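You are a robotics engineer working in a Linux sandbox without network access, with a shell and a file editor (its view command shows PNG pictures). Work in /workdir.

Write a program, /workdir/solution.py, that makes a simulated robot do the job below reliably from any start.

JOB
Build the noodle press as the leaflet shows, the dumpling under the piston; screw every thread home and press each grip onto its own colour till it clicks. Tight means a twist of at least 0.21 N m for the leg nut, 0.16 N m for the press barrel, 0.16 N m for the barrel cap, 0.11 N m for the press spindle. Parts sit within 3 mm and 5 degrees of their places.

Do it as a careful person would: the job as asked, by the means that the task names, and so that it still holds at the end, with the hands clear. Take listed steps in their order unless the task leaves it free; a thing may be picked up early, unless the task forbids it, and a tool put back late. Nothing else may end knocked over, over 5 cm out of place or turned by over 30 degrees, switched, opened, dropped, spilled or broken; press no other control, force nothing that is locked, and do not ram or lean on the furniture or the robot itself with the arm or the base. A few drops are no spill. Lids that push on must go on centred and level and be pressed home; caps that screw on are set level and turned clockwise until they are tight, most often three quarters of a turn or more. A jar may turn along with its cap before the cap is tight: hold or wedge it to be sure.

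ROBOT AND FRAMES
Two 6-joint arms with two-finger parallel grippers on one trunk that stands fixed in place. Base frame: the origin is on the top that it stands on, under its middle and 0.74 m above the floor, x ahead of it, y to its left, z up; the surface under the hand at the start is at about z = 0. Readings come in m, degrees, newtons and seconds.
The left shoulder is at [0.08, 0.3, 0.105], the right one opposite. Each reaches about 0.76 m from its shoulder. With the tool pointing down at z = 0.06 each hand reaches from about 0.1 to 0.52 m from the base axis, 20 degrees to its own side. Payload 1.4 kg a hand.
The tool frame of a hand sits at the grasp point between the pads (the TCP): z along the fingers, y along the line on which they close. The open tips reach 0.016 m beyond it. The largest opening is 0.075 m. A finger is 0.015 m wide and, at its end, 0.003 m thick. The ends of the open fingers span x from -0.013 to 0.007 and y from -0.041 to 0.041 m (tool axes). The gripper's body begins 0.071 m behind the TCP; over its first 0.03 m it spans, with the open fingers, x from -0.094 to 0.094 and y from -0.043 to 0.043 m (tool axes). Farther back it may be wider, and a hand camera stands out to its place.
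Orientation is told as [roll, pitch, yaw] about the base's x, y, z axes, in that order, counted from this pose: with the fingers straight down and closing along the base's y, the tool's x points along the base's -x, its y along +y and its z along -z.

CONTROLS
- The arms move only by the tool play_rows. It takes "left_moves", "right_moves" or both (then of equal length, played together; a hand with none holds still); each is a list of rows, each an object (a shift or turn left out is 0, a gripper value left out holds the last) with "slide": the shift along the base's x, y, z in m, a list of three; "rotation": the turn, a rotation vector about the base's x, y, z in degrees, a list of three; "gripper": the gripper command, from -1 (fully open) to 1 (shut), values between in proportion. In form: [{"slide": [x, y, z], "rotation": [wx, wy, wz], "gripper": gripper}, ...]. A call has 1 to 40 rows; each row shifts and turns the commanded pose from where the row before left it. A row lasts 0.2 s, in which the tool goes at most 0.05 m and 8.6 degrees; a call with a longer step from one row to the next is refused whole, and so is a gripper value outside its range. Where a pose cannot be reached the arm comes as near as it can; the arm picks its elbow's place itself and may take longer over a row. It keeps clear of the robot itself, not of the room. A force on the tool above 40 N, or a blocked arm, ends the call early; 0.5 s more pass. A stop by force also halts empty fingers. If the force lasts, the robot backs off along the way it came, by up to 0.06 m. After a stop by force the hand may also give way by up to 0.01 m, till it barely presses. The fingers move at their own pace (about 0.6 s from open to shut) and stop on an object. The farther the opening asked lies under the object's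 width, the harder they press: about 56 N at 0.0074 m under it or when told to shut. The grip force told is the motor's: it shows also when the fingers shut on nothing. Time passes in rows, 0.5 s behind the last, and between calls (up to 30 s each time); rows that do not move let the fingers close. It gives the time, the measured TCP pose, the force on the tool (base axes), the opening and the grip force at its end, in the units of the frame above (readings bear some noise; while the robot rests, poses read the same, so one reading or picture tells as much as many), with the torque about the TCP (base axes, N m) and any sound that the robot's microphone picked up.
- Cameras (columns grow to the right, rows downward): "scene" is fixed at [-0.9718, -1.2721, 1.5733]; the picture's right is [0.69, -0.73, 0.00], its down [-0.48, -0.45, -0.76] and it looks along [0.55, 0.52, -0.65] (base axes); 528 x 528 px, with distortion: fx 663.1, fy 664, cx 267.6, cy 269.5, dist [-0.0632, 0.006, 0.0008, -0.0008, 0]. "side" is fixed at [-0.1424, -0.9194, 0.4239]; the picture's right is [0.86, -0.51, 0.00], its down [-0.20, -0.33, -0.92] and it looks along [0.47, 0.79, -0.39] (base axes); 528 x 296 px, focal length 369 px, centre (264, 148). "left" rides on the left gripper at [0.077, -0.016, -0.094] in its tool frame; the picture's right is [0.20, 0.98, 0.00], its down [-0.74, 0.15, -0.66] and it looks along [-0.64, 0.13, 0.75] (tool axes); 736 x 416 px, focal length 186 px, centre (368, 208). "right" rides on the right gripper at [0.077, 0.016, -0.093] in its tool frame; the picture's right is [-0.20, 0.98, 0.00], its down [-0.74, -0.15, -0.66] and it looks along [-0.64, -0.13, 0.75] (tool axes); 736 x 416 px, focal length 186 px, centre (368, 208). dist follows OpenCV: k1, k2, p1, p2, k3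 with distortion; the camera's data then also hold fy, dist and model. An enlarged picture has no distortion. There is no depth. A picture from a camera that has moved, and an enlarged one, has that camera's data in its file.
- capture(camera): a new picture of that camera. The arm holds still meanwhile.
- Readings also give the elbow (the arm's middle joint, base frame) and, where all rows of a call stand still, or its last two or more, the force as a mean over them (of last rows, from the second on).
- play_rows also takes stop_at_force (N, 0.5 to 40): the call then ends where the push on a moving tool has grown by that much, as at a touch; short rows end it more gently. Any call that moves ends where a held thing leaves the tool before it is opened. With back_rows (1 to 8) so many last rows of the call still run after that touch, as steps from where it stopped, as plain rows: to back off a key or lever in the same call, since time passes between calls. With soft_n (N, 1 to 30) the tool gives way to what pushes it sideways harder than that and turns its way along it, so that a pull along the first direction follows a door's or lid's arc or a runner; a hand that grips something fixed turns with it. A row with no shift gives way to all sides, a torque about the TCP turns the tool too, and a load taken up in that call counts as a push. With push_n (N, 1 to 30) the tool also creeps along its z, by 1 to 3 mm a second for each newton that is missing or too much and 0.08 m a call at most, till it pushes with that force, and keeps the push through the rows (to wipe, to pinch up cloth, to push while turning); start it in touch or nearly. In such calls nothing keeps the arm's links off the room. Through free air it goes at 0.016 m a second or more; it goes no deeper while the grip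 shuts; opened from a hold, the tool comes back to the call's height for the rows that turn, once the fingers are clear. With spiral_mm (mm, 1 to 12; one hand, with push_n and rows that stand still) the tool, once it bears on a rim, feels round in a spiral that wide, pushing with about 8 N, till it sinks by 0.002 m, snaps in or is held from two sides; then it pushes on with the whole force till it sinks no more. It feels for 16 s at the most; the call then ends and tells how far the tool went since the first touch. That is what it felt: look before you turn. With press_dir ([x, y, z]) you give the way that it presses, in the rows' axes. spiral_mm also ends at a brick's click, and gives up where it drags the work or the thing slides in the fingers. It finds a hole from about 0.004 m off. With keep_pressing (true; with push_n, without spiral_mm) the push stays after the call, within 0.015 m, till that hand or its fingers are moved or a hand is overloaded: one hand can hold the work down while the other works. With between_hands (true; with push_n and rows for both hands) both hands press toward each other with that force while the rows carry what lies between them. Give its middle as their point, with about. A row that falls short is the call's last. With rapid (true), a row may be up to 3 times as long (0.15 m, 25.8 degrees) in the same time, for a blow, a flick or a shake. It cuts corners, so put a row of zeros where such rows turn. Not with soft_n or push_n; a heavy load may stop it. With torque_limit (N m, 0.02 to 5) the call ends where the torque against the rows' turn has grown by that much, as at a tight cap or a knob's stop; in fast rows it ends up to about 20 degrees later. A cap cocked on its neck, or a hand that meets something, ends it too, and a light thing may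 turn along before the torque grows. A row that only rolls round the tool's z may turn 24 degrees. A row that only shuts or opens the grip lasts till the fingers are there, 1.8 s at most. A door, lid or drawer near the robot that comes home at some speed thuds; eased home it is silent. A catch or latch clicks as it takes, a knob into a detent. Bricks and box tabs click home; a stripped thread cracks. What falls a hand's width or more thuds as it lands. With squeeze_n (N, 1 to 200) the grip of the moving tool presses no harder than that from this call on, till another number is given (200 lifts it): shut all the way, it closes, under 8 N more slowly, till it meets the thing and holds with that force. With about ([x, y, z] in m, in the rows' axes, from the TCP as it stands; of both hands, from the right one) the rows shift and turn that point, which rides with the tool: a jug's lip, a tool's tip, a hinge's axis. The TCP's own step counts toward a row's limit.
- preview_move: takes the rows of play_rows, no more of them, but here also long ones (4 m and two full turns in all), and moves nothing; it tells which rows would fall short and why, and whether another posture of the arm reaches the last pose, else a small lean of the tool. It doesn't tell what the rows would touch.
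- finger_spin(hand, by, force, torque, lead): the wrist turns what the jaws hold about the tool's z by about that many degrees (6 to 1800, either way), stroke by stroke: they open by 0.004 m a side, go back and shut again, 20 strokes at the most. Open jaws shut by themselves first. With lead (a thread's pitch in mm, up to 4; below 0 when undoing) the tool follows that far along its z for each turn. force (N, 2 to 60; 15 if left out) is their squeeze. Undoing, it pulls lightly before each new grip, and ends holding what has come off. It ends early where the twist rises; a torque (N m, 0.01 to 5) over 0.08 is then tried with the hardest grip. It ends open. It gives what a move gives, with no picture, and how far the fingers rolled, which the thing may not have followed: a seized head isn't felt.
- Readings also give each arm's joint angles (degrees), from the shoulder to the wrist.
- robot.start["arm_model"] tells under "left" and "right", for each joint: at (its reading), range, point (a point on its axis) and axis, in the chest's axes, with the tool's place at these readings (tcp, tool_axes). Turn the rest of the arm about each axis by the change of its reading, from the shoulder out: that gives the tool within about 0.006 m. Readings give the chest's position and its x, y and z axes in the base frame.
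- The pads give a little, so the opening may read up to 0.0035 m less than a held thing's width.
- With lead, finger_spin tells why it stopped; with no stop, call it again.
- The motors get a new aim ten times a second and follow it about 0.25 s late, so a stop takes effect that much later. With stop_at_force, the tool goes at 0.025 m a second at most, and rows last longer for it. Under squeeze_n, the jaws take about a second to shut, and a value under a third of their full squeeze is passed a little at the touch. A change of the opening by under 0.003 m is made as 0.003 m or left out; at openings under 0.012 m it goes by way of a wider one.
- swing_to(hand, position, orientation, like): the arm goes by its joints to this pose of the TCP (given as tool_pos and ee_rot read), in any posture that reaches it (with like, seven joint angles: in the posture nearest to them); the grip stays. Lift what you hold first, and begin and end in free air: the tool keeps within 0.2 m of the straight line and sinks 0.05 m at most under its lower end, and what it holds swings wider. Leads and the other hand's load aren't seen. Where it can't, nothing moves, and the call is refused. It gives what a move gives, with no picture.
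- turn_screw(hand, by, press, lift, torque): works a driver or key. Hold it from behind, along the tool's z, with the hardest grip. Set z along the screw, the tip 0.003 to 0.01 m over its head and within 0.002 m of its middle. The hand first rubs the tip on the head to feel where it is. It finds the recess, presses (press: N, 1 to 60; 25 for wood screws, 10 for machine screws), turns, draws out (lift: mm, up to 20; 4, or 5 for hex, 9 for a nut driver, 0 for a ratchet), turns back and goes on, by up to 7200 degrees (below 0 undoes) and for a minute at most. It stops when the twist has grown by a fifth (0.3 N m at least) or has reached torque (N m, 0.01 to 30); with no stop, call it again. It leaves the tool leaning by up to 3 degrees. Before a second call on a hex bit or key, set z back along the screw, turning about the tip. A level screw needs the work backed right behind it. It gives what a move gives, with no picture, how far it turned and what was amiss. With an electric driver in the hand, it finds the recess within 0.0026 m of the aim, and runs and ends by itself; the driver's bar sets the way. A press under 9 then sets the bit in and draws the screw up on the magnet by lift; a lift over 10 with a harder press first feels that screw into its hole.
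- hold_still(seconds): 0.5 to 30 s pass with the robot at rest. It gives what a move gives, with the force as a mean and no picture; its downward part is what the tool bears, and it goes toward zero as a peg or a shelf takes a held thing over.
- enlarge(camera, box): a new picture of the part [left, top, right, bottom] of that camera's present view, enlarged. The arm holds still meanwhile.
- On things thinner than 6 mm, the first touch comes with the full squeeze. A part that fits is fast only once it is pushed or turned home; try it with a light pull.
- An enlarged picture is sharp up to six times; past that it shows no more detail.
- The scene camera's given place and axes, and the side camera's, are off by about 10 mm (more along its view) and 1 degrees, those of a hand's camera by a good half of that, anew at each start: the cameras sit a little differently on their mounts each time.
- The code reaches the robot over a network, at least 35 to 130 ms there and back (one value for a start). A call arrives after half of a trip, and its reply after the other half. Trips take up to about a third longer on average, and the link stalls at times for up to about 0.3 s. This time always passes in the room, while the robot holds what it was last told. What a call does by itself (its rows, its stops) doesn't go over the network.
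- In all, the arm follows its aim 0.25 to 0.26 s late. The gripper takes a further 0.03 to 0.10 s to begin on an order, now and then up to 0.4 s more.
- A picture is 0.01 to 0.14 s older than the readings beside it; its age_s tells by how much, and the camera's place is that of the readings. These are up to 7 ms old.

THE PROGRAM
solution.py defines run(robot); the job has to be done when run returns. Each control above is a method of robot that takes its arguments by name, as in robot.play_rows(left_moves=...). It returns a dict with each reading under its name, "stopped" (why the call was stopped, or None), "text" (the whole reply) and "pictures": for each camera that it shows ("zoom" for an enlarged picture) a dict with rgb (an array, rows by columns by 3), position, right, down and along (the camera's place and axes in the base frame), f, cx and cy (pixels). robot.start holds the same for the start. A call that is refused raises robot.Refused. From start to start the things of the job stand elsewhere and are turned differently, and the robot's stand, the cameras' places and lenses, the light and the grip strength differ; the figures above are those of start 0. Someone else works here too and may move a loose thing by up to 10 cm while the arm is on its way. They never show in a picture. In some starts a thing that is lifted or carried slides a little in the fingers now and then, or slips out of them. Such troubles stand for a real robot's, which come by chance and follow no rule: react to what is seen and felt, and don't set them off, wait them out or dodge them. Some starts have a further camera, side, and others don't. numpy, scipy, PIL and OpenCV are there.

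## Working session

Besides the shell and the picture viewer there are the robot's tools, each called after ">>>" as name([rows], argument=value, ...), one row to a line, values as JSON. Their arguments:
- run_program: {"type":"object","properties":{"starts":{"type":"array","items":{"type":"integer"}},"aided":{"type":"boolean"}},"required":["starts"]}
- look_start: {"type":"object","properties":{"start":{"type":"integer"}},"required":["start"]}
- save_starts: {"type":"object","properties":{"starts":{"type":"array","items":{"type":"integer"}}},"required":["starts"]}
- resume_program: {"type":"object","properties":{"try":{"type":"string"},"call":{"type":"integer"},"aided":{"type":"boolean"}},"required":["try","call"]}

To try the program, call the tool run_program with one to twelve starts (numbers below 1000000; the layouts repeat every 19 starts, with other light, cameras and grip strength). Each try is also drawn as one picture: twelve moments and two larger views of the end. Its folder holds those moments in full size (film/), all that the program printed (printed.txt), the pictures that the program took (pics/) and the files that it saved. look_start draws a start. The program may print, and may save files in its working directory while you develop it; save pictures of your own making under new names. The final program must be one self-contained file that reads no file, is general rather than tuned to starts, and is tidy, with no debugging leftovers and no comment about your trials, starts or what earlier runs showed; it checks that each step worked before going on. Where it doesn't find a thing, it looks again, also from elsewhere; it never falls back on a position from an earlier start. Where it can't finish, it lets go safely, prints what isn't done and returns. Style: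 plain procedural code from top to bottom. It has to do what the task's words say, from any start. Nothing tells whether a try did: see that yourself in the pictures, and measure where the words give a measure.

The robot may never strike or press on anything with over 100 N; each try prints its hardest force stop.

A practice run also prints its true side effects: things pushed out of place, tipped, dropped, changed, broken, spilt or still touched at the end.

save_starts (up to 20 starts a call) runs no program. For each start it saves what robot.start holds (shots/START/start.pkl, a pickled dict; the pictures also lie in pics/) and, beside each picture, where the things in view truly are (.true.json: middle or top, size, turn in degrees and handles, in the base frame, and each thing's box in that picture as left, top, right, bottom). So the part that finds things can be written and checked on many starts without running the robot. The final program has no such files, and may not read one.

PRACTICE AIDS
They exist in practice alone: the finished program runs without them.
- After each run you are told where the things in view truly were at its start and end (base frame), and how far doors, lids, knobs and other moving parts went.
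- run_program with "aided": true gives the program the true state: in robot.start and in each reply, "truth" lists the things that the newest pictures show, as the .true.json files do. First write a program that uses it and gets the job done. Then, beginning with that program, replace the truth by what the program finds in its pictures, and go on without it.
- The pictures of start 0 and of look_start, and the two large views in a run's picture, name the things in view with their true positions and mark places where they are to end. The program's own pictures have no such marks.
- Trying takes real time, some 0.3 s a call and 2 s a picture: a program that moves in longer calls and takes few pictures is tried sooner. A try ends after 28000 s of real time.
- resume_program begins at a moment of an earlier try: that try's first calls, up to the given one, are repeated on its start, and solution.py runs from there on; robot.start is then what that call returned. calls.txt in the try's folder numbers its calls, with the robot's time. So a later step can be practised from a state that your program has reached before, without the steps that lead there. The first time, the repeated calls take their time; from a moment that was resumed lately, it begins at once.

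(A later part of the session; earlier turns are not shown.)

```bash
cd /workdir && cat src/p7_handling.py
```

```text
# ---------------------------------------------------------------- taking and setting down

OPENING = 14 * MM
SEEN = 0.45
BULK = hand_balls(0.02)[::2]
GRASPS = {  # pads' place (x, y) and heights on the part, width, directions, side tilt, dislike
    "dish": [((0, 50), (19,), 2, (0,), -33, 0)],
    "leg": [((0, 0), (52, 60), 14, (0,), 0, 0)],
    "plate": [((0, 0), (18.5, 21), 62, range(0, 120, 15), 0, 0), ((0, 52), (9, 11), 26, (90, 270), 0, 1)],
    "nut": [((0, 0), (10.5, 12), 27, (0,), 0, 0)],
    "die": [((0, 0), (15, 17), 54, (0,), 0, 0)],
    "barrel": [((0, 0), (36, 48, 62), 55, (0,), 0, 0)],
    "dumpling": [((0, 0), (31,), 42, (0,), 0, 0)],
    "piston": [((0, 0), (25, 27), 16, (0,), 0, 0)],
    "cap": [((0, 0), (22, 24), 31, (0,), 0, 0), ((0, 0), (10,), 62, (0,), 0, 0.3)],
    "spindle": [((0, 0), (56,), 16, (0, 180), 0, 0)],
}
GIRTHS = {  # the heights and widths at which a part that is tipped over can be held from any side
    "leg": ((52, 14), (62, 14), (34, 14), (12, 14), (86, 8)), "nut": ((9, 27),), "die": ((7.5, 54),),
    "barrel": ((48, 55), (64, 55), (32, 55)), "dumpling": ((18, 42),), "piston": ((5, 48), (22, 16)),
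    "cap": ((6.5, 62), (20, 31)), "spindle": ((28, 12), (14, 12), (42, 12)),
    "red grip": ((17, 20.6), (10, 20.6)), "green grip": ((17, 20.6), (10, 20.6))}
LENGTHS = {"nut": 14, "red grip": 28, "green grip": 28}


def grasps_of(entries):
    """The tool's poses in the part's frame, the widths between the pads, and how little each is liked."""
    tools, widths, dislikes = [], [], []
    tilts = np.arange(-30, 70, 7.5)
    for place, heights, width, yaws, side_tilt, dislike in entries:
        for rank, height in enumerate(heights):
            for yaw in yaws:
                tools.append(pose(np.array([*place, height]) * MM) @ spin(2, yaw * DEG) @ spin(0, side_tilt * DEG)
                             @ spin(1, -tilts * DEG) @ DOWNWARD @ pose(-PAD))
                widths.append(np.full(len(tilts), width * MM))
                dislikes.append(dislike + 0.3 * rank + np.abs(tilts) / 60)
    return np.concatenate(tools), np.concatenate(widths), np.concatenate(dislikes)


def grasps_all_round(name):
    """The same for a part that is tipped over."""
    tools, widths, dislikes = [], [], []
    tilts = np.arange(-180, 180, 7.5)
    for shy in (0, 2.5, 5):
        hand = raised(shy * MM) @ DOWNWARD @ pose(-PAD)
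        for rank, (height, width) in enumerate(GIRTHS[kind_of(name)]):
            for yaw in (90, 270) if name == "spindle" else (0,):
                tools.append(raised(height * MM) @ spin(2, yaw * DEG) @ spin(1, -tilts * DEG) @ hand)
                widths.append(np.full(len(tilts), width * MM))
                dislikes.append(0.2 * rank + shy / 8 + np.abs(tilts - 60) / 120)
        if kind_of(name) in LENGTHS:
            tools.append(raised(LENGTHS[kind_of(name)] / 2 * MM) @ spin(0, np.array([90, -90]) * DEG) @ hand)
            widths.append(np.full(2, LENGTHS[kind_of(name)] * MM))
            dislikes.append(np.full(2, 0.6 + shy / 8))
    return np.concatenate(tools), np.concatenate(widths), np.concatenate(dislikes)


def likenesses(name):
    """The turns that leave a part as it was."""
    turns = spin(2, np.arange(0, 360, 360 / (SHAPES[kind_of(name)]["repeats"] or 24)) * DEG)
    return np.concatenate([turns, turns @ raised(36 * MM) @ DOWNWARD]) if name == "dumpling" else turns


def strain(side, tools):
    """How awkward tool poses are for an arm; infinite where it can't take them."""
    joints = joints_for(side, tools)
    room, reach = joint_room(joints), length(tools[..., :2, 3] - ROOT[side][:2])
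    cost = np.exp(-np.maximum(room, 0) / (8 * DEG)) + 0.25 * joints[..., 5] ** 2 + 0.8 * joints[..., 4] ** 2
    lowest = (tools[..., 2, :3] @ BULK[:, :3].T + tools[..., 2, 3:] - BULK[:, 3]).min(axis=-1)
    return np.where((room > 1.5 * DEG) & (lowest > -3 * MM), cost + (np.maximum(reach - 0.35, 0) / 0.12) ** 2, np.inf)


def drawn_back(tools, distance):
    return tools @ raised(-distance)


def back_off_distance(name, grasp):
    """How far the open hand has to go back along its fingers to be clear of the part."""
    return np.clip(0.028 - apply(inverse(grasp), parts[name]["corners"])[:, 2].min(), 0.035, 0.07)


def path_cost(side, tools):
    """The strain of the worst of the poses along the first axis."""
    return strain(side, tools).max(axis=0)


def open_gap(width):
    return min(width + OPENING, WIDEST)


def release_gap(name, width):
    """The barrel leaves the fingers little room to open."""
    return min(width + (4.5 if name in ("dumpling", "piston") else 11) * MM, WIDEST)


def lift_of(name):
    return 0.04 if belief["parent"][name] else 0.025


def pick_poses(name, tools):
    return np.array([tools, drawn_back(tools, 0.025), drawn_back(tools, 0.05), raised(lift_of(name)) @ tools])


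def place_poses(tools, frames, rise, sweep):
    """The tool where it sets a part down, as it then draws back or turns the part, and where it came from."""
    after = [frames @ spin(2, -share * sweep) @ inverse(frames) @ tools if sweep else drawn_back(tools, 0.04 * share)
             for share in (0.5, 1)]
    return np.array([tools, *after, raised(rise) @ tools])


def crowding(side, paths, gap, skip=()):
    """What each path (the poses along the first axis) costs for lack of room; infinite where the arm would touch."""
    room = clearance(side, joints_for(side, paths), gap, skip=skip)
    return np.where(room.min(axis=0) > 0.7 * MM, np.exp(-room.min(axis=0) / (1.5 * MM)) + np.exp(-room[-1] / (8 * MM)), np.inf)


def plan_move(name, goals, rise, sweep=0.0, sides=SIDES):
    """The cheapest arm and grasp, as a tool pose in the part's frame, that takes the part to one of the goals."""
    upright = lean(where(name) @ likenesses(name)).min() < 25 * DEG and lean(goals).min() < 25 * DEG
    all_round = kind_of(name) in GIRTHS and not (upright and kind_of(name) in GRASPS)
    grasps, widths, dislikes = grasps_all_round(name) if all_round else grasps_of(GRASPS[kind_of(name)])
    dislikes += rig["unrest"] * chance.random(len(dislikes))
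    turned_grasps = likenesses(name)[None] @ grasps[:, None]
    picks = pick_poses(name, where(name) @ turned_grasps)
    places = place_poses(goals[None] @ grasps[:, None], goals[None], rise, sweep)
    best = {"cost": np.inf}
    for side in sides:
        pick_costs, place_costs = 0.5 * path_cost(side, picks), path_cost(side, places)
        pick_costs += rig["unrest"] * (chance.random(pick_costs.shape[1]) + chance.random())
        bounds = pick_costs.min(axis=1) + place_costs.min(axis=1) + dislikes
        for number in np.argsort(bounds):
            if not bounds[number] < best["cost"] - 0.3:
                break
            gap, ways = open_gap(widths[number]), np.argsort(place_costs[number])[:12]
            pick_costs[number] += crowding(side, picks[:3, number], gap)
            if pick_costs[number].min() == np.inf:
                continue
            cramped = crowding(side, places[:, number, ways], release_gap(name, widths[number]), [name])
            place_cost = (place_costs[number, ways] + cramped).min()
            costs = pick_costs[number] + place_cost + dislikes[number]
            for way in np.argsort(costs):
                if costs[way] < best["cost"] and permitted(side, picks[2::-1, number, way], gap + 4 * MM):
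                    best = {"side": side, "grasp": turned_grasps[number, way], "width": widths[number],
                            "cost": costs[way], "placing": place_cost + dislikes[number]}
    return best if best["cost"] < np.inf else None


def settle(side, tool, near=0.5 * MM):
    """Brings the tool to a true pose close by, making up for the joints' friction."""
    for _ in range(3):
        miss = twist_of(inverse(where(side)) @ tool)
        if length(miss[:3]) < near and length(miss[3:]) < near / 0.08:
            return
        play(side, joints_for(side, tool), 0.5)


def inspect(side, *names, around=None):
    """Fits the named parts, and others that show, in a close-up; tells how well the named ones matched."""
    picture = close_up(side, np.vstack([corners_of(name) for name in names]) if around is None else around, 1.5)
    matches = track_all(picture, dict.fromkeys(names)) if picture else {}
    return [matches.get(name) or 0.0 for name in names]


def look_from_elsewhere(side, name):
    """Takes the camera to a fresh view of the part, and tells how well it matches there."""
    park(OTHER[side])
    points = apply(where(name), np.vstack(parts[name]["edges"])[::3, :3])
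    steep = (68, 90) if belief["parent"][name] == "barrel" and name != "cap" else (25, 85)
    further = max(rig["floor"] - middle_of(name)[2], 0)
    choices = np.vstack([viewpoints(side, middle_of(name), (0.11 + further, 0.22 + further), steep) for _ in range(2)])
    if not len(choices):
        return 0.0
    choices = choices[np.argsort(length(choices - arms[side]["joints"]))[:50]]
    eyes = (true_chain(side, choices)[:, 6] @ belief["value"][side + " camera"])[:, :3, 3]
    shown = np.array([np.mean(~hidden_by_parts(eye, points)) for eye in eyes])
    for index in np.argsort(-shown / (1 + 0.15 * length(choices - arms[side]["joints"])))[:3]:
        if travel(side, choices[index]):
            return inspect(side, belief["parent"][name] or name, name, around=corners_of(name))[1]
    return 0.0


def confirm(side, name):
    """Makes sure that a part which the hand has let go of shows where it is believed to be."""
    if inspect(side, belief["parent"][name] or name, name, around=corners_of(name))[1] > SEEN:
        return
    withdraw(side)
    for slack in (1, 3):
        doubt(name, slack * spread(1, 1, 1.5, 2))
        if look_from_elsewhere(side, name) > SEEN:
            return
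    lose(name)
    raise Trouble("it is not where it was put")


def wrong_way_round(side, name):
    """Whether a close-up shows that the part lies the other way round; the belief then follows."""
    picture = close_up(side, corners_of(name), 1.9) if name != "dumpling" else None
    if picture is None:
        return False
    scores = []
    for _ in range(2):
        result = fit_loosely(name, picture, spread(2.5, 2.5, 2, 2)) or {"match": 0}
        scores.append(pin_colours(picture, where(name)) / 6 if name == "spindle" else result["match"])
        turn_round(name)
    if scores[1] < scores[0] + 0.06:
        return False
    turn_round(name)
    loosen(name, spread(2.5, 2.5, 2, 2))
    track(name, picture)
    return True


def grip_part(side, name, plan):
    """Shuts the hand on the part; the dumpling is squashed only so far that it keeps no dent."""
    soft = name == "dumpling"
    set_gap(side, plan["width"] - 5.5 * MM if soft else 0, squeeze_n=200)
    if arms[side]["grip"] < 1 if soft else abs(arms[side]["gap"] - plan["width"] + 1.5 * MM) > 4 * MM:
        doubt(name, spread(3, 1, 1, 3))
        raise Trouble("the fingers did not close on it")
    doubt(name, np.array([0.5 * MM, 2 * MM, 0.5 * MM, 1.5 * DEG, 1 * DEG, 2 * DEG]), plan["grasp"] @ pose(PAD))
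    rig["taken from"][name] = belief["parent"][name], belief["value"][name]
    attach(name, side)
    arms[side]["held width"] = plan["width"]


def note_squared(side, name, grasp):
    """Takes in that the pads have centred the part between them, and have squared it up if its sides are flat."""
    flat = (0.25 if kind_of(name) == "leg" else 1.5) * DEG
    if name not in ("dish", "dumpling"):
        constrain(name, side, inverse(grasp), np.array([0.1, 0.3 * MM, 0.1, flat, 1, flat]), grasp @ pose(PAD))


def check_held(side, name, match):
    """Makes sure that the part shows in the hand, if need be where it has slid or swung to."""
    for _ in range(2):
        if match > SEEN - 0.1:
            return
        loosen(name, np.array([8 * MM, 1 * MM, 8 * MM, 2 * DEG, 25 * DEG, 2 * DEG]))
        match = inspect(side, name)[0]
    if match < SEEN and arms[side]["grip"] < 1:
        lose(name)
    if match < SEEN:
        raise Trouble("it does not show in the hand")


def approach(name, plan):
    """Brings the open hand before the part and makes sure that the part is still there."""
    side, grasp = plan["side"], plan["grasp"]
    back = back_off_distance(name, grasp)
    park(OTHER[side])
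    set_gap(side, open_gap(plan["width"]), squeeze_n=200)
    while back > 0.02 and strain(side, drawn_back(where(name) @ grasp, back)) == np.inf:
        back -= 0.005
    if not travel(side, joints_for(side, drawn_back(where(name) @ grasp, back))):
        raise Trouble("the way to it is blocked")
    look_round(side, LOOSE_PARTS)
    if name in parts and inspect(side, name)[0] < 0.4:
        lose(name)
    if name not in parts or length(miss_of(side, drawn_back(where(name) @ grasp, back))[:3]) > 0.02:
        raise Trouble("it is no longer where it was")
    if (name in rig["last seen"] or "grip" in name) and wrong_way_round(side, name):
        raise Trouble("it lies the other way round")
    if not permitted(side, pick_poses(name, where(name) @ grasp)[2::-1], open_gap(plan["width"])):
        raise Trouble("the hand would come too near the robot's body")
    settle(side, drawn_back(where(name) @ grasp, back), 1.5 * MM)


def take(name, plan):
    """Picks the part up as planned."""
    side, grasp, lift = plan["side"], plan["grasp"], lift_of(name)
    approach(name, plan)
    if slide_to(side, drawn_back(where(name) @ grasp, 0.008), 0.4):
        raise Trouble("the hand met something")
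    inspect(side, name)
    slide_to(side, where(name) @ grasp, 0.3)
    settle(side, where(name) @ grasp, 0.8 * MM)
    grip_part(side, name, plan)
    inspect(side, name)
    lifted = raised(lift) @ where(side)
    slide_to(side, lifted if permitted(side, lifted[None], arms[side]["gap"]) else drawn_back(where(side), 0.045), 0.3)
    doubt(name, spread(0.3, 0.3, 0.7, 0.7))
    note_squared(side, name, grasp)
    check_held(side, name, inspect(side, name)[0])


def reachable_goals(side, name, goals, rise, sweep=0.0):
    """The numbers of the goals to which the held part can be taken, the handiest first."""
    places = place_poses(tool_for(name, goals), goals, rise, sweep)
    costs = path_cost(side, places) + rig["unrest"] * chance.random(len(goals))
    ways = np.argsort(costs)[:24]
    room = clearance(side, joints_for(side, places[:, ways]), arms[side]["gap"] + 0.006).min(axis=0)
    costs = np.where(room > -1.5 * MM, costs[ways] + np.exp(-room.clip(-0.01) / (1.5 * MM)), np.inf)
    return ways[np.argsort(costs)[:np.isfinite(costs).sum()]]


def hover(side, name, goals, rise, sweep=0.0):
    """Carries the held part to that height over the best of the goals and tells which."""
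    for way in reachable_goals(side, name, goals, rise, sweep)[:3]:
        if travel(side, joints_for(side, raised(rise) @ tool_for(name, goals[way]))):
            doubt(name, spread(0.2, 0.2, 0.5, 0.5))
            return way
    raise Trouble("its place can't be reached with this grasp")


def tool_for(name, frame):
    """The tool's pose that puts the held part at this one."""
    return frame @ inverse(belief["value"][name])


def miss_of(name, frame):
    """What the part lacks of being at this pose, along and about the pose's axes."""
    return twist_of(inverse(frame) @ where(name))


def let_go(side, name, holder):
    """Opens the hand; the part stays with the holder, or on the table."""
    attach(name, holder)
    set_gap(side, release_gap(name, arms[side]["held width"]), squeeze_n=200)


def draw_back(side, back=0.04):
    """Takes the hand back along its fingers, and on till it has room."""
    while back > 0.005 and strain(side, drawn_back(where(side), back)) == np.inf:
        back -= 0.005
    slide_to(side, drawn_back(where(side), back), 0.5)
    get_clear(side)


def lower(side, name, frame):
    """Lowers the held part till it is at that pose or sits on something."""
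    for _ in range(12):
        above = (where(name) - frame)[2, 3]
        step = min(above + 1.2 * MM, 4.5 * MM)
        slide_to(side, raised(-step) @ where(side), 0.1)
        if above < 3.3 * MM or above - (where(name) - frame)[2, 3] < 0.3 * step:
            return


def withdraw(side):
    """Takes a hand away from whatever it is near."""
    if held_by(side):
        for _ in range(4):
            if room_at(side, arms[side]["joints"][None])[0] < 4 * MM:
                slide_to(side, raised(0.015) @ where(side), 0.3)
        get_clear(side)
    elif room_at(side, arms[side]["joints"][None])[0] < 0.7 * TRAVEL_ROOM or arms[side]["grip"] > 2:
        set_gap(side, min(arms[side]["gap"] + 0.012, WIDEST), squeeze_n=200)
        draw_back(side)


def free_places(name, sides):
    """Bare places on the table for the part, those that are handiest for these arms first."""
    cells = np.stack(np.meshgrid(np.arange(0.06, 0.44, 0.02), np.arange(-0.6, 0.6, 0.02), 0), axis=-1).reshape(-1, 3)
    room = np.min([distance_to(model, apply(inverse(where(other)), cells + 0.005 * UP))
                   for other, model in parts.items() if other != name], axis=0)
    room = np.minimum(room, length(cells - where("base")[:3, 3]) - 0.125) - parts[name]["radius"]
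    on_mat = (length(cells[:, None] - rig["mat"]) < parts[name]["radius"] + 0.012).sum(axis=1) > 2
    reaches = np.array([length((cells - ROOT[side])[:, :2]) for side in sides])
    costs = np.square(np.maximum(reaches - 0.26, 0.2 - reaches).clip(0) / 0.12).sum(axis=0) + 2 * np.exp(-room / 0.025)
    costs += chance.uniform(0, 0.3, len(cells))
    usable = np.flatnonzero((room > 0.015) & ~on_mat)
    return cells[usable[np.argsort(costs[usable])]]


def come_to_rest(name, frame):
    """The pose in which a part comes to lie that is let go on the table at this one."""
    frame = min(frame @ likenesses(name), key=lambda one: round(lean(one), 3))
    tip = min(np.array(TIPS[kind_of(name)]) * DEG, key=lambda one: abs(one - lean(frame)))
    hinge = np.cross(UP, frame[:3, 2])
    rocked = turn(hinge / (length(hinge) + 1e-9) * (tip - lean(frame))) @ frame[:3, :3]
    return pose(apply(frame, parts[name]["middle"]) * [1, 1, 0]) @ on_table(name, pose(axes=rocked))


def set_down(side, name, frames):
    """Sets the held part down on the table at the best of these poses."""
    frame = frames[hover(side, name, frames, 0.02)]
    inspect(side, name)
    slide_to(side, tool_for(name, raised(5 * MM) @ frame), 0.3)
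    lower(side, name, frame)
    let_go(side, name, None)
    draw_back(side)
    believe(name, come_to_rest(name, where(name)), FIXED)
    loosen(name, spread(2.5, 0.3, 0.3, 3))
    confirm(side, name)
```

```bash
cd /workdir && cat src/p3_belief.py src/p4_sight.py
```

```text
# ---------------------------------------------------------------- what is believed

SLOTS = 36
DRIFT = np.array([0.45 * MM] * 3 + [0.1 * DEG] * 3)
FIXED = np.full(6, 1e-6)
belief = {"value": {}, "parent": {}, "slot": {}, "cover": np.zeros((6 * SLOTS, 6 * SLOTS))}
parts = {}
arms = {side: {} for side in SIDES}


def spread(sideways, upward, tilt, yaw):
    """Standard deviations of a pose along and about its own axes, given in mm and degrees."""
    return np.array([sideways * MM, sideways * MM, upward * MM, tilt * DEG, tilt * DEG, yaw * DEG])


def slot(name):
    first = 6 * belief["slot"].setdefault(name, len(belief["slot"]))
    return slice(first, first + 6)


def believe(name, value, deviations, parent=None):
    """Sets a pose, or six numbers, afresh."""
    belief["value"][name], belief["parent"][name] = value, parent
    cover, own = belief["cover"], slot(name)
    cover[own, :] = cover[:, own] = 0
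    cover[own, own] = np.diag(np.square(deviations))


def doubt(name, deviations, at=np.eye(4)):
    """Allows for a part having moved by about so much along and about the axes of a frame that is given in its own."""
    belief["cover"][slot(name), slot(name)] += adjoint(at) @ np.diag(np.square(deviations)) @ adjoint(at).T


def loosen(name, deviations):
    """The same along the axes of what holds the part: in a hand it swings about the pads, on the table about its middle."""
    holder, frame = belief["parent"][name], inverse(belief["value"][name])
    doubt(name, deviations, frame @ pose(PAD) if holder in SIDES else pose(parts[name]["middle"] * (holder is None), frame[:3, :3]))


def turn_round(name):
    """Swaps the two ends of a part, or of the spindle's bar."""
    span = 70.4 * MM if kind_of(name) == "leg" else 2 * parts[name]["middle"][2]
    flip = spin(2, np.pi) if name == "spindle" else raised(span) @ DOWNWARD
    change = np.eye(6 * SLOTS)
    change[slot(name), slot(name)] = adjoint(inverse(flip))
    belief["value"][name], belief["cover"] = belief["value"][name] @ flip, change @ belief["cover"] @ change.T


def doubt_arm(side):
    """Forgets an arm's calibration, but for its joints' offsets as a first guess."""
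    unknown = {
        "root": (pose(ROOT[side]), spread(8, 6, 0.6, 1)),
        "offsets": (belief["value"].get(side + " offsets", np.zeros(6)) * [0, 0, 0, 1, 1, 0], np.array([1, 1, 1.5, 3, 3, 3]) * DEG),
        "sag": (np.array([0, 0.05, 0.05, 0.4, 0.4, 0]) * DEG, np.array([0, 0.06, 0.08, 0.3, 0.3, 0.3]) * DEG),
        "play": (np.zeros(6), np.array([0.05, 0.1, 0.1, 0.1, 0.1, 0.1]) * DEG),
        "drift": (np.eye(4), DRIFT),
        "camera": (camera_mount(side), spread(4, 4, 0.5, 0.5)),
    }
    for key, (value, deviations) in unknown.items():
        believe(f"{side} {key}", value, deviations, side if key == "camera" else None)


def note_joints(side, joints):
    """The part of the arm's error that no model explains is renewed as the arm moves."""
    arm, own = arms[side], slot(side + " drift")
    step = joints - arm.get("joints", joints)
    kept = np.exp(-length(step) / 0.7)
    belief["value"][side + " drift"] = nudge(kept * twist_of(belief["value"][side + " drift"]))
    belief["cover"][own, :] *= kept
    belief["cover"][:, own] *= kept
    doubt(side + " drift", DRIFT * np.sqrt(1 - kept**2))
    arm["joints"], arm["slack"] = joints, np.clip(arm.get("slack", 0) + step / (0.15 * DEG), -1, 1)


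def error_terms(side, joints):
    torques = gravity_torques(joints)
    loaded = np.where([0, 1, 1, 1, 1, 0], np.tanh(torques / 0.05), arms[side]["slack"])
    return {"offsets": np.ones(6), "sag": torques, "play": loaded}


def joint_errors(side, joints):
    return sum(belief["value"][f"{side} {key}"] * term for key, term in error_terms(side, joints).items())


def true_chain(side, joints):
    """Where the links and the tool truly are when the joints read so."""
    frames = belief["value"][side + " root"] @ chain(joints + joint_errors(side, joints))
    frames[..., 6, :, :] = frames[..., 6, :, :] @ belief["value"][side + " drift"]
    return frames


def joints_for(side, tool):
    """The joint readings at which the tool is truly at these poses."""
    value = belief["value"]
    joints = solve_chain(inverse(value[side + " root"]) @ tool @ inverse(value[side + " drift"]))
    outward = joints[..., :1] * np.sign(ROOT[side][1])
    return np.where(outward < 140 * DEG, joints - joint_errors(side, joints - joint_errors(side, joints)), np.nan)


def where(name):
    """The pose of a part, a camera or (by its side) a tool in the world, whose z is 0 on the table."""
    if name is None:
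        return np.eye(4)
    if name in SIDES:
        return true_chain(name, arms[name]["joints"])[6]
    return where(belief["parent"][name]) @ belief["value"][name]


def sensitivity(name):
    """How that pose moves in the world with each number of the belief."""
    result = np.zeros((6, 6 * SLOTS))
    if name in SIDES:
        joints = arms[name]["joints"]
        frames = true_chain(name, joints)
        axes = np.array([adjoint(frame)[:, 3 + axis] for frame, axis in zip(frames, JOINT_AXIS)]).T
        for key, term in error_terms(name, joints).items():
            result[:, slot(f"{name} {key}")] = axes * term
        result[:, slot(name + " root")] = adjoint(belief["value"][name + " root"])
        result[:, slot(name + " drift")] = adjoint(frames[6])
    elif name is not None:
        result = sensitivity(belief["parent"][name])
        result[:, slot(name)] = adjoint(where(name))
    return result


def relative_sensitivity(name, reference):
    return adjoint(inverse(where(name))) @ (sensitivity(name) - sensitivity(reference))


def deviations_of(name, reference=None):
    rows = relative_sensitivity(name, reference)
    return np.sqrt(np.abs(np.diag(rows @ belief["cover"] @ rows.T)))


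def absorb(rows, root, found, left_over):
    """Takes in that a pose, whose spread was root @ root.T, is at root @ found with a spread left over."""
    gain = np.linalg.solve(root, rows @ belief["cover"]).T
    belief["cover"] -= gain @ (np.eye(len(found)) - left_over) @ gain.T
    change = gain @ found
    for name, value in belief["value"].items():
        belief["value"][name] = value + change[slot(name)] if value.ndim == 1 else value @ nudge(change[slot(name)])


def constrain(name, reference, wanted, deviations, at=np.eye(4)):
    """Takes in that a part has this pose in the reference's frame, give or take deviations at a frame of the part."""
    rows = adjoint(inverse(at)) @ relative_sensitivity(name, reference)
    root = np.linalg.cholesky(rows @ belief["cover"] @ rows.T + np.diag(np.square(deviations)))
    miss = twist_of(inverse(where(name) @ at) @ where(reference) @ wanted @ at)
    absorb(rows, root, np.linalg.solve(root, miss), np.zeros((6, 6)))


def attach(name, parent):
    """From now on the part moves with this parent."""
    change = np.eye(6 * SLOTS)
    change[slot(name)] = relative_sensitivity(name, parent)
    belief["value"][name], belief["parent"][name] = inverse(where(parent)) @ where(name), parent
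    belief["cover"] = change @ belief["cover"] @ change.T


def kind_of(name):
    return name.rstrip(" 123")


def add_part(name, frame, deviations, parent=None):
    parts[name] = SHAPES[kind_of(name)]
    believe(name, frame, deviations, parent)


def middle_of(name):
    return apply(where(name), parts[name]["middle"])


def arm_balls(side, joints, gap, links=(0, 1, 2, 3)):
    frames = true_chain(side, joints)
    balls = [moved_balls(frames[..., 6, :, :], hand_balls(gap))]
    return np.concatenate(balls + [moved_balls(frames[..., link, :, :], ARM_BALLS[link]) for link in links], axis=-2)


# ---------------------------------------------------------------- fitting parts to pictures

EDGE_WAYS = 8


def hues(rgb):
    """For each pixel: how much redder than green, greener than blue and how bright it is."""
    red, green, blue = np.moveaxis(np.log(cv2.GaussianBlur(rgb, (0, 0), 0.8).astype(np.float32) + 6), -1, 0)
    return np.dstack([red - green, green - blue, (red + green + blue) / 3])


def colour_masks(rgb, table):
    warm, yellow, bright = np.moveaxis(hues(rgb) - table, -1, 0)
    red, green = (warm > 0.35) & (yellow < 0.08), warm < -0.3
    brown = (warm > 0.3) & (yellow < 1.3 * warm) & ~red
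    brass = (yellow > 0.4) & ~brown & ~green
    strong = red | green | brown | brass
    dark = (bright < -0.7) & (yellow < 0) & ~strong
    return {"red": red, "green": green, "brown": brown, "brass": brass, "dark": dark, "warm": red | brown | brass,
            "pale": ((yellow < -0.08) | dark | (bright > 0.3)) & ~strong, "shiny": red | brown | brass | (bright < -1.2)}


def edge_maps(edges, angle):
    """For each direction, the distance from every pixel to an edge that runs so."""
    running_so = [edges & (np.cos(2 * (angle - way)) > 0.7) for way in np.arange(EDGE_WAYS) * np.pi / EDGE_WAYS]
    return np.minimum([cv2.distanceTransform((~one).astype(np.uint8), cv2.DIST_L2, 3) for one in running_so], 99)


def prepare(side, shot):
    """A picture with its colours and edges."""
    image = cv2.GaussianBlur(np.log(shot["rgb"].astype(np.float32) + 25), (0, 0), 0.8)
    dx, dy = (cv2.Sobel(image, cv2.CV_32F, *order, scale=1 / 8) for order in ((1, 0), (0, 1)))
    xx, xy, yy = ((a * b).mean(axis=2) for a, b in ((dx, dx), (dx, dy), (dy, dy)))
    strength, angle = np.sqrt(xx + yy), 0.5 * np.arctan2(2 * xy, xx - yy)
    faint = max(0.012, 2.5 * np.median(strength))
    gradient = [(1000 * strength * f(angle)).astype(np.int16) for f in (np.cos, np.sin)]
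    edges = cv2.Canny(*gradient, 1000 * faint, 1500 * faint, L2gradient=True) > 0
    return {"side": side, "rgb": shot["rgb"], "image": image, "faint": faint, "edges": edges, "angle": angle,
            "distances": edge_maps(edges, angle), "masks": colour_masks(shot["rgb"], arms[side]["table"]),
            "f": shot["f"], "centre": np.array([shot["cx"], shot["cy"]]) - 0.5, "size": np.array(image.shape[1::-1])}


def pixels_of(picture, seen):
    """Where points given in the camera's frame show."""
    return picture["f"] * seen[..., :2] / np.maximum(seen[..., 2:], 1e-3) + picture["centre"]


def inside(picture, pixels, border=3):
    return ((pixels > border) & (pixels < picture["size"] - 1 - border)).all(axis=-1)


def hidden_by_robot(side, eye, points):
    hidden = np.zeros(len(points), bool)
    for arm in SIDES:
        balls = arm_balls(arm, arms[arm]["joints"], arms[arm]["gap"])[2 * len(FINGER_BALLS):]
        hidden |= behind_balls(balls[length(balls[:, :3] - eye) > balls[:, 3] + 0.03], eye, points)
        for mirror in (1, -1):
            into = pose([0, -arms[arm]["gap"] / 2, 0]) @ np.diag([1, mirror, 1, 1]) @ inverse(where(arm))
            start = apply(into, eye)
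            hidden |= behind_solid(FINGER, start, apply(into, points) - start, 0.995, 1.0 * MM)
    return hidden


def hidden_by_parts(eye, points, skip=()):
    hidden = np.zeros(len(points), bool)
    for name, model in parts.items():
        frame = where(name)
        ball = np.r_[apply(frame, model["middle"]), model["radius"]]
        behind = behind_balls(ball[None], eye, eye + 9 * (points - eye)) & ~hidden
        if name not in skip and behind.any():
            hidden[behind] = behind_part(model, apply(inverse(frame), eye), apply(inverse(frame), points[behind]))
    return hidden


def soft_edges(samples, pixels):
    """Of the dumpling's edges only its outline and its flat ends show."""
    sides = ConvexHull(pixels).equations
    outermost = (pixels @ sides[:, :2].T + sides[:, 2]).max(axis=1) > -0.005 * np.ptp(pixels, axis=0).max()
    return outermost | (np.abs(samples[:, 2] - 18 * MM) > 17.9 * MM)


def squashed(name, samples):
    """The dumpling's edge samples as the fingers flatten it, if they hold it."""
    if belief["parent"][name] not in SIDES:
        return samples
    closing = belief["value"][name][1, :3]
    lost = 1 - min((arms[belief["parent"][name]]["gap"] + MM) / 0.042, 1)
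    return samples - lost * np.outer((samples[:, :3] - parts[name]["middle"]) @ closing, np.r_[closing, 0, 0, 0])


def visible_edges(name, picture):
    frame, camera = where(name), where(picture["side"] + " camera")
    samples, numbers = outline(parts[name], apply(inverse(frame), camera[:3, 3]))
    points = apply(frame, samples[:, :3])
    pixels = pixels_of(picture, apply(inverse(camera), points))
    shown = inside(picture, pixels)
    if name == "dumpling" and shown.any():
        shown &= soft_edges(samples, pixels)
        samples = squashed(name, samples)
    if shown.any():
        shown[shown] = ~(hidden_by_robot(picture["side"], camera[:3, 3], apply(frame, samples[shown, :3]))
                         | hidden_by_parts(camera[:3, 3], points[shown]))
    return samples[shown], np.unique(numbers[shown], return_inverse=True)[1]


def project_edges(picture, frame, samples):
    """The samples' pixels, normals, spacing, pixels a metre, and how they move along the normals with the pose."""
    seen, steps = apply(frame, samples[:, :3]), samples[:, 3:] @ frame[:3, :3].T
    slants, scale = seen[:, :2] / seen[:, 2:], picture["f"] / seen[:, 2]
    steps = (steps[:, :2] - slants * steps[:, 2:]) * scale[:, None]
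    spacing = length(steps) + 1e-9
    normals = np.c_[-steps[:, 1], steps[:, 0]] / spacing[:, None]
    pushes = (np.c_[normals, -(normals * slants).sum(axis=1)] * scale[:, None]) @ frame[:3, :3]
    return pixels_of(picture, seen), normals, spacing, scale, np.c_[pushes, np.cross(samples[:, :3], pushes)]


def spots_of(picture, pixels):
    spots = np.clip(np.round(pixels).astype(int), 0, picture["size"] - 1)
    return spots[..., 1], spots[..., 0]


def colour_distances(picture, colour):
    """How far each pixel lies off that colour; pale things mirror the room, so any colour may be theirs."""
    if colour == "pale":
        return np.zeros(picture["size"][::-1], np.float32)
    mask = picture["masks"][{"green": "green", "dark": "pale", "brass": "shiny"}.get(colour, "warm")]
    return np.clip(cv2.distanceTransform((~mask).astype(np.uint8), cv2.DIST_L2, 3) - 2, 0, 99)


def edge_distances(picture, pixels, normals, off_colour):
    ways = np.round(np.arctan2(normals[:, 1], normals[:, 0]) * EDGE_WAYS / np.pi).astype(int) % EDGE_WAYS
    spots = spots_of(picture, pixels)
    return np.where(inside(picture, pixels, 0), picture["distances"][(ways, *spots)] + off_colour[spots], 99)


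def nearest_edges(picture, pixels, normals, width):
    """The offset along each normal to the likeliest edge, and that edge's strength."""
    offsets = np.arange(-int(2.5 * width) - 3, int(2.5 * width) + 4)
    profiles = 0
    for aside in (-1.2, 0, 1.2):
        spots = (pixels + aside * normals[:, ::-1] * [1, -1])[:, None] + offsets[:, None] * normals[:, None]
        profiles = profiles + cv2.remap(picture["image"], spots.astype(np.float32), None, cv2.INTER_LINEAR,
                                        borderMode=cv2.BORDER_REPLICATE) / 3
    slopes = np.sqrt((((profiles[:, 2:] - profiles[:, :-2]) / 2) ** 2).mean(axis=2))
    before, peak, after = slopes[:, :-2], slopes[:, 1:-1], slopes[:, 2:]
    real = (peak >= before) & (peak > after) & (peak > 0.7 * picture["faint"])
    scores = real * np.minimum(peak, 0.08) ** 0.7 * np.exp(-0.5 * (offsets[2:-2] / width) ** 2)
    best = np.arange(len(pixels)), scores.argmax(axis=1)
    shift = 0.5 * (before - after)[best] / np.minimum((before - 2 * peak + after)[best], -1e-9)
    return offsets[2:-2][best[1]] + np.clip(shift, -0.5, 0.5), (peak * real)[best]


def search_edges(picture, frame, samples, root, off_colour):
    """The pose, as a multiple of its spread, that lays most samples on edges."""
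    samples = samples[::1 + len(samples) // 160]
    _, normals, spacing, scale, moves = project_edges(picture, frame, samples)
    weights = np.minimum(spacing, 6) / np.minimum(spacing, 6).sum()
    finest = max(1.0, 0.15 * MM * scale.mean())
    best, width = np.zeros(6), 1.5 * np.eye(6)
    for _ in range(12):
        reach = np.sqrt(weights @ length(moves @ root @ width) ** 2)
        if reach < finest:
            break
        tries = best + np.vstack([np.zeros(6), chance.normal(size=(500, 6))]) @ width.T
        pixels = pixels_of(picture, apply(frame @ nudge(tries @ root.T), samples[:, :3]))
        near = max(finest, reach / 6)
        scores = 1 / (1 + (edge_distances(picture, pixels, normals, off_colour) / near) ** 2) @ weights
        scores -= 0.5 * (off_colour[spots_of(picture, pixels)] > near) @ weights + 0.004 * length(tries) ** 2
        elite = tries[np.argsort(-scores)[:20]]
        best = elite[0]
        width = np.linalg.cholesky(0.7 * np.cov(elite.T) + 0.08 * width @ width.T)
    return best


def fit(name, picture):
    """Fits a part's edges to the picture within its present doubt; None where too little of it shows."""
    camera = picture["side"] + " camera"
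    samples, numbers = visible_edges(name, picture)
    if len(samples) < 20:
        return None
    frame, rows = inverse(where(camera)) @ where(name), relative_sensitivity(name, camera)
    if np.minimum(project_edges(picture, frame, samples)[2], 6).sum() < 50:
        return None
    blur = (0.4 if name == "dumpling" else 0.05) * MM + 0.1 * length(frame[:3, 3]) / picture["f"]
    floor = np.repeat([blur, blur / parts[name]["radius"]], 3)
    depth = np.r_[inverse(frame)[:3, 3] - parts[name]["middle"], 0, 0, 0] * 0.25 * MM / parts[name]["girth"]
    root = np.linalg.cholesky(rows @ belief["cover"] @ rows.T + np.diag(floor**2) + np.outer(depth, depth))
    off_colour = colour_distances(picture, parts[name]["colour"])
    found = np.r_[search_edges(picture, frame, samples, root, off_colour), np.zeros(numbers.max() + 1)]
    for width in (3.0, 2.2, 1.7, 1.3, 1.3):
        pixels, normals, spacing, scale, moves = project_edges(picture, frame @ nudge(root @ found[:6]), samples)
        near = max(1.0, 0.17 * MM * scale.mean())
        offsets, strengths = nearest_edges(picture, pixels, normals, width * near)
        strengths *= off_colour[spots_of(picture, pixels + offsets[:, None] * normals)] < near
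        biases = np.eye(numbers.max() + 1)[numbers] * (0.15 * MM * scale + 0.1)[:, None]
        misses = offsets - biases @ found[6:]
        shown = np.minimum(spacing, 6) * inside(picture, pixels)
        weights = shown / 6 * np.minimum(strengths / 0.05, 1) / (1 + (misses / (0.5 * width * near)) ** 2) ** 2
        design = np.c_[moves @ root, biases]
        weighted = design.T * weights / (0.6 * near) ** 2
        cover = np.linalg.inv(weighted @ design + np.eye(len(found)))
        found = cover @ weighted @ (misses + design @ found)
    match = shown @ ((strengths > picture["faint"]) & (np.abs(offsets) < 1.2 * near)) / (shown.sum() + 1e-9)
    return {"match": match, "surprise": length(found[:6]), "extent": shown.sum(), "change": root @ found[:6],
            "update": (rows, root, found[:6], cover[:6, :6])}


def best_fit(name, picture, tries=3):
    return max(filter(None, (fit(name, picture) for _ in range(tries))), key=lambda result: result["match"], default=None)


def fit_loosely(name, picture, deviations):
    """A fit that allows for the part having shifted on what holds it; its "loosened" tells the doubt that it needs."""
    before = belief["cover"].copy()
    loosen(name, deviations)
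    result = best_fit(name, picture, 3)
    loosened, belief["cover"] = belief["cover"], before
    return result and result | {"loosened": loosened}


def shifts_of(name):
    """How a part may have moved unseen on what holds it, each with the match under which that is suspected."""
    if belief["parent"][name] is None:
        return [(spread(3, 0.3, 0.3, 1.5), 0.6)]
    slid = np.array([4 * MM, 0.5 * MM, 4 * MM, 1 * DEG, 14 * DEG, 1 * DEG])
    return [(spread(2, 2, 2, 2), 0.6)] + [(slid, 0.8)] * (belief["parent"][name] in SIDES)


def track(name, picture):
    """Corrects the belief by one part in one picture and tells how well it matched; None if it doesn't show."""
    unsure = deviations_of(name, picture["side"] + " camera")[:3].max() > 2 * MM
    result = best_fit(name, picture, 4 if unsure else 1)
    if result is None:
        return None
    for deviations, suspect in shifts_of(name):
        if (result["match"] < suspect or result["surprise"] > 4.5) and result["extent"] > 150:
            loose = fit_loosely(name, picture, deviations)
            needed = result["match"] + (0.12 if result["surprise"] < 4.5 else -0.03)
            if loose and loose["match"] > max(needed, 0.5):
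                result, belief["cover"] = loose, loose["loosened"]
    if result["match"] > (0.4 if result["extent"] > 200 else 0.6) and result["surprise"] < 5.5:
        absorb(*result["update"])
    if name == "base":
        rig["base astray"] = result["match"] < 0.2 and result["extent"] > 300
    return result["match"]


def track_all(picture, first=()):
    """Tracks the named parts, then the others from the largest in the picture down."""
    eye = where(picture["side"] + " camera")[:3, 3]
    others = [name for name in parts if parts[name]["edges"] and name not in first]
    others.sort(key=lambda name: (name in ("leaflet", "rack"), length(middle_of(name) - eye) / parts[name]["radius"]))
    return {name: track(name, picture) for name in [*first, *others]}
```

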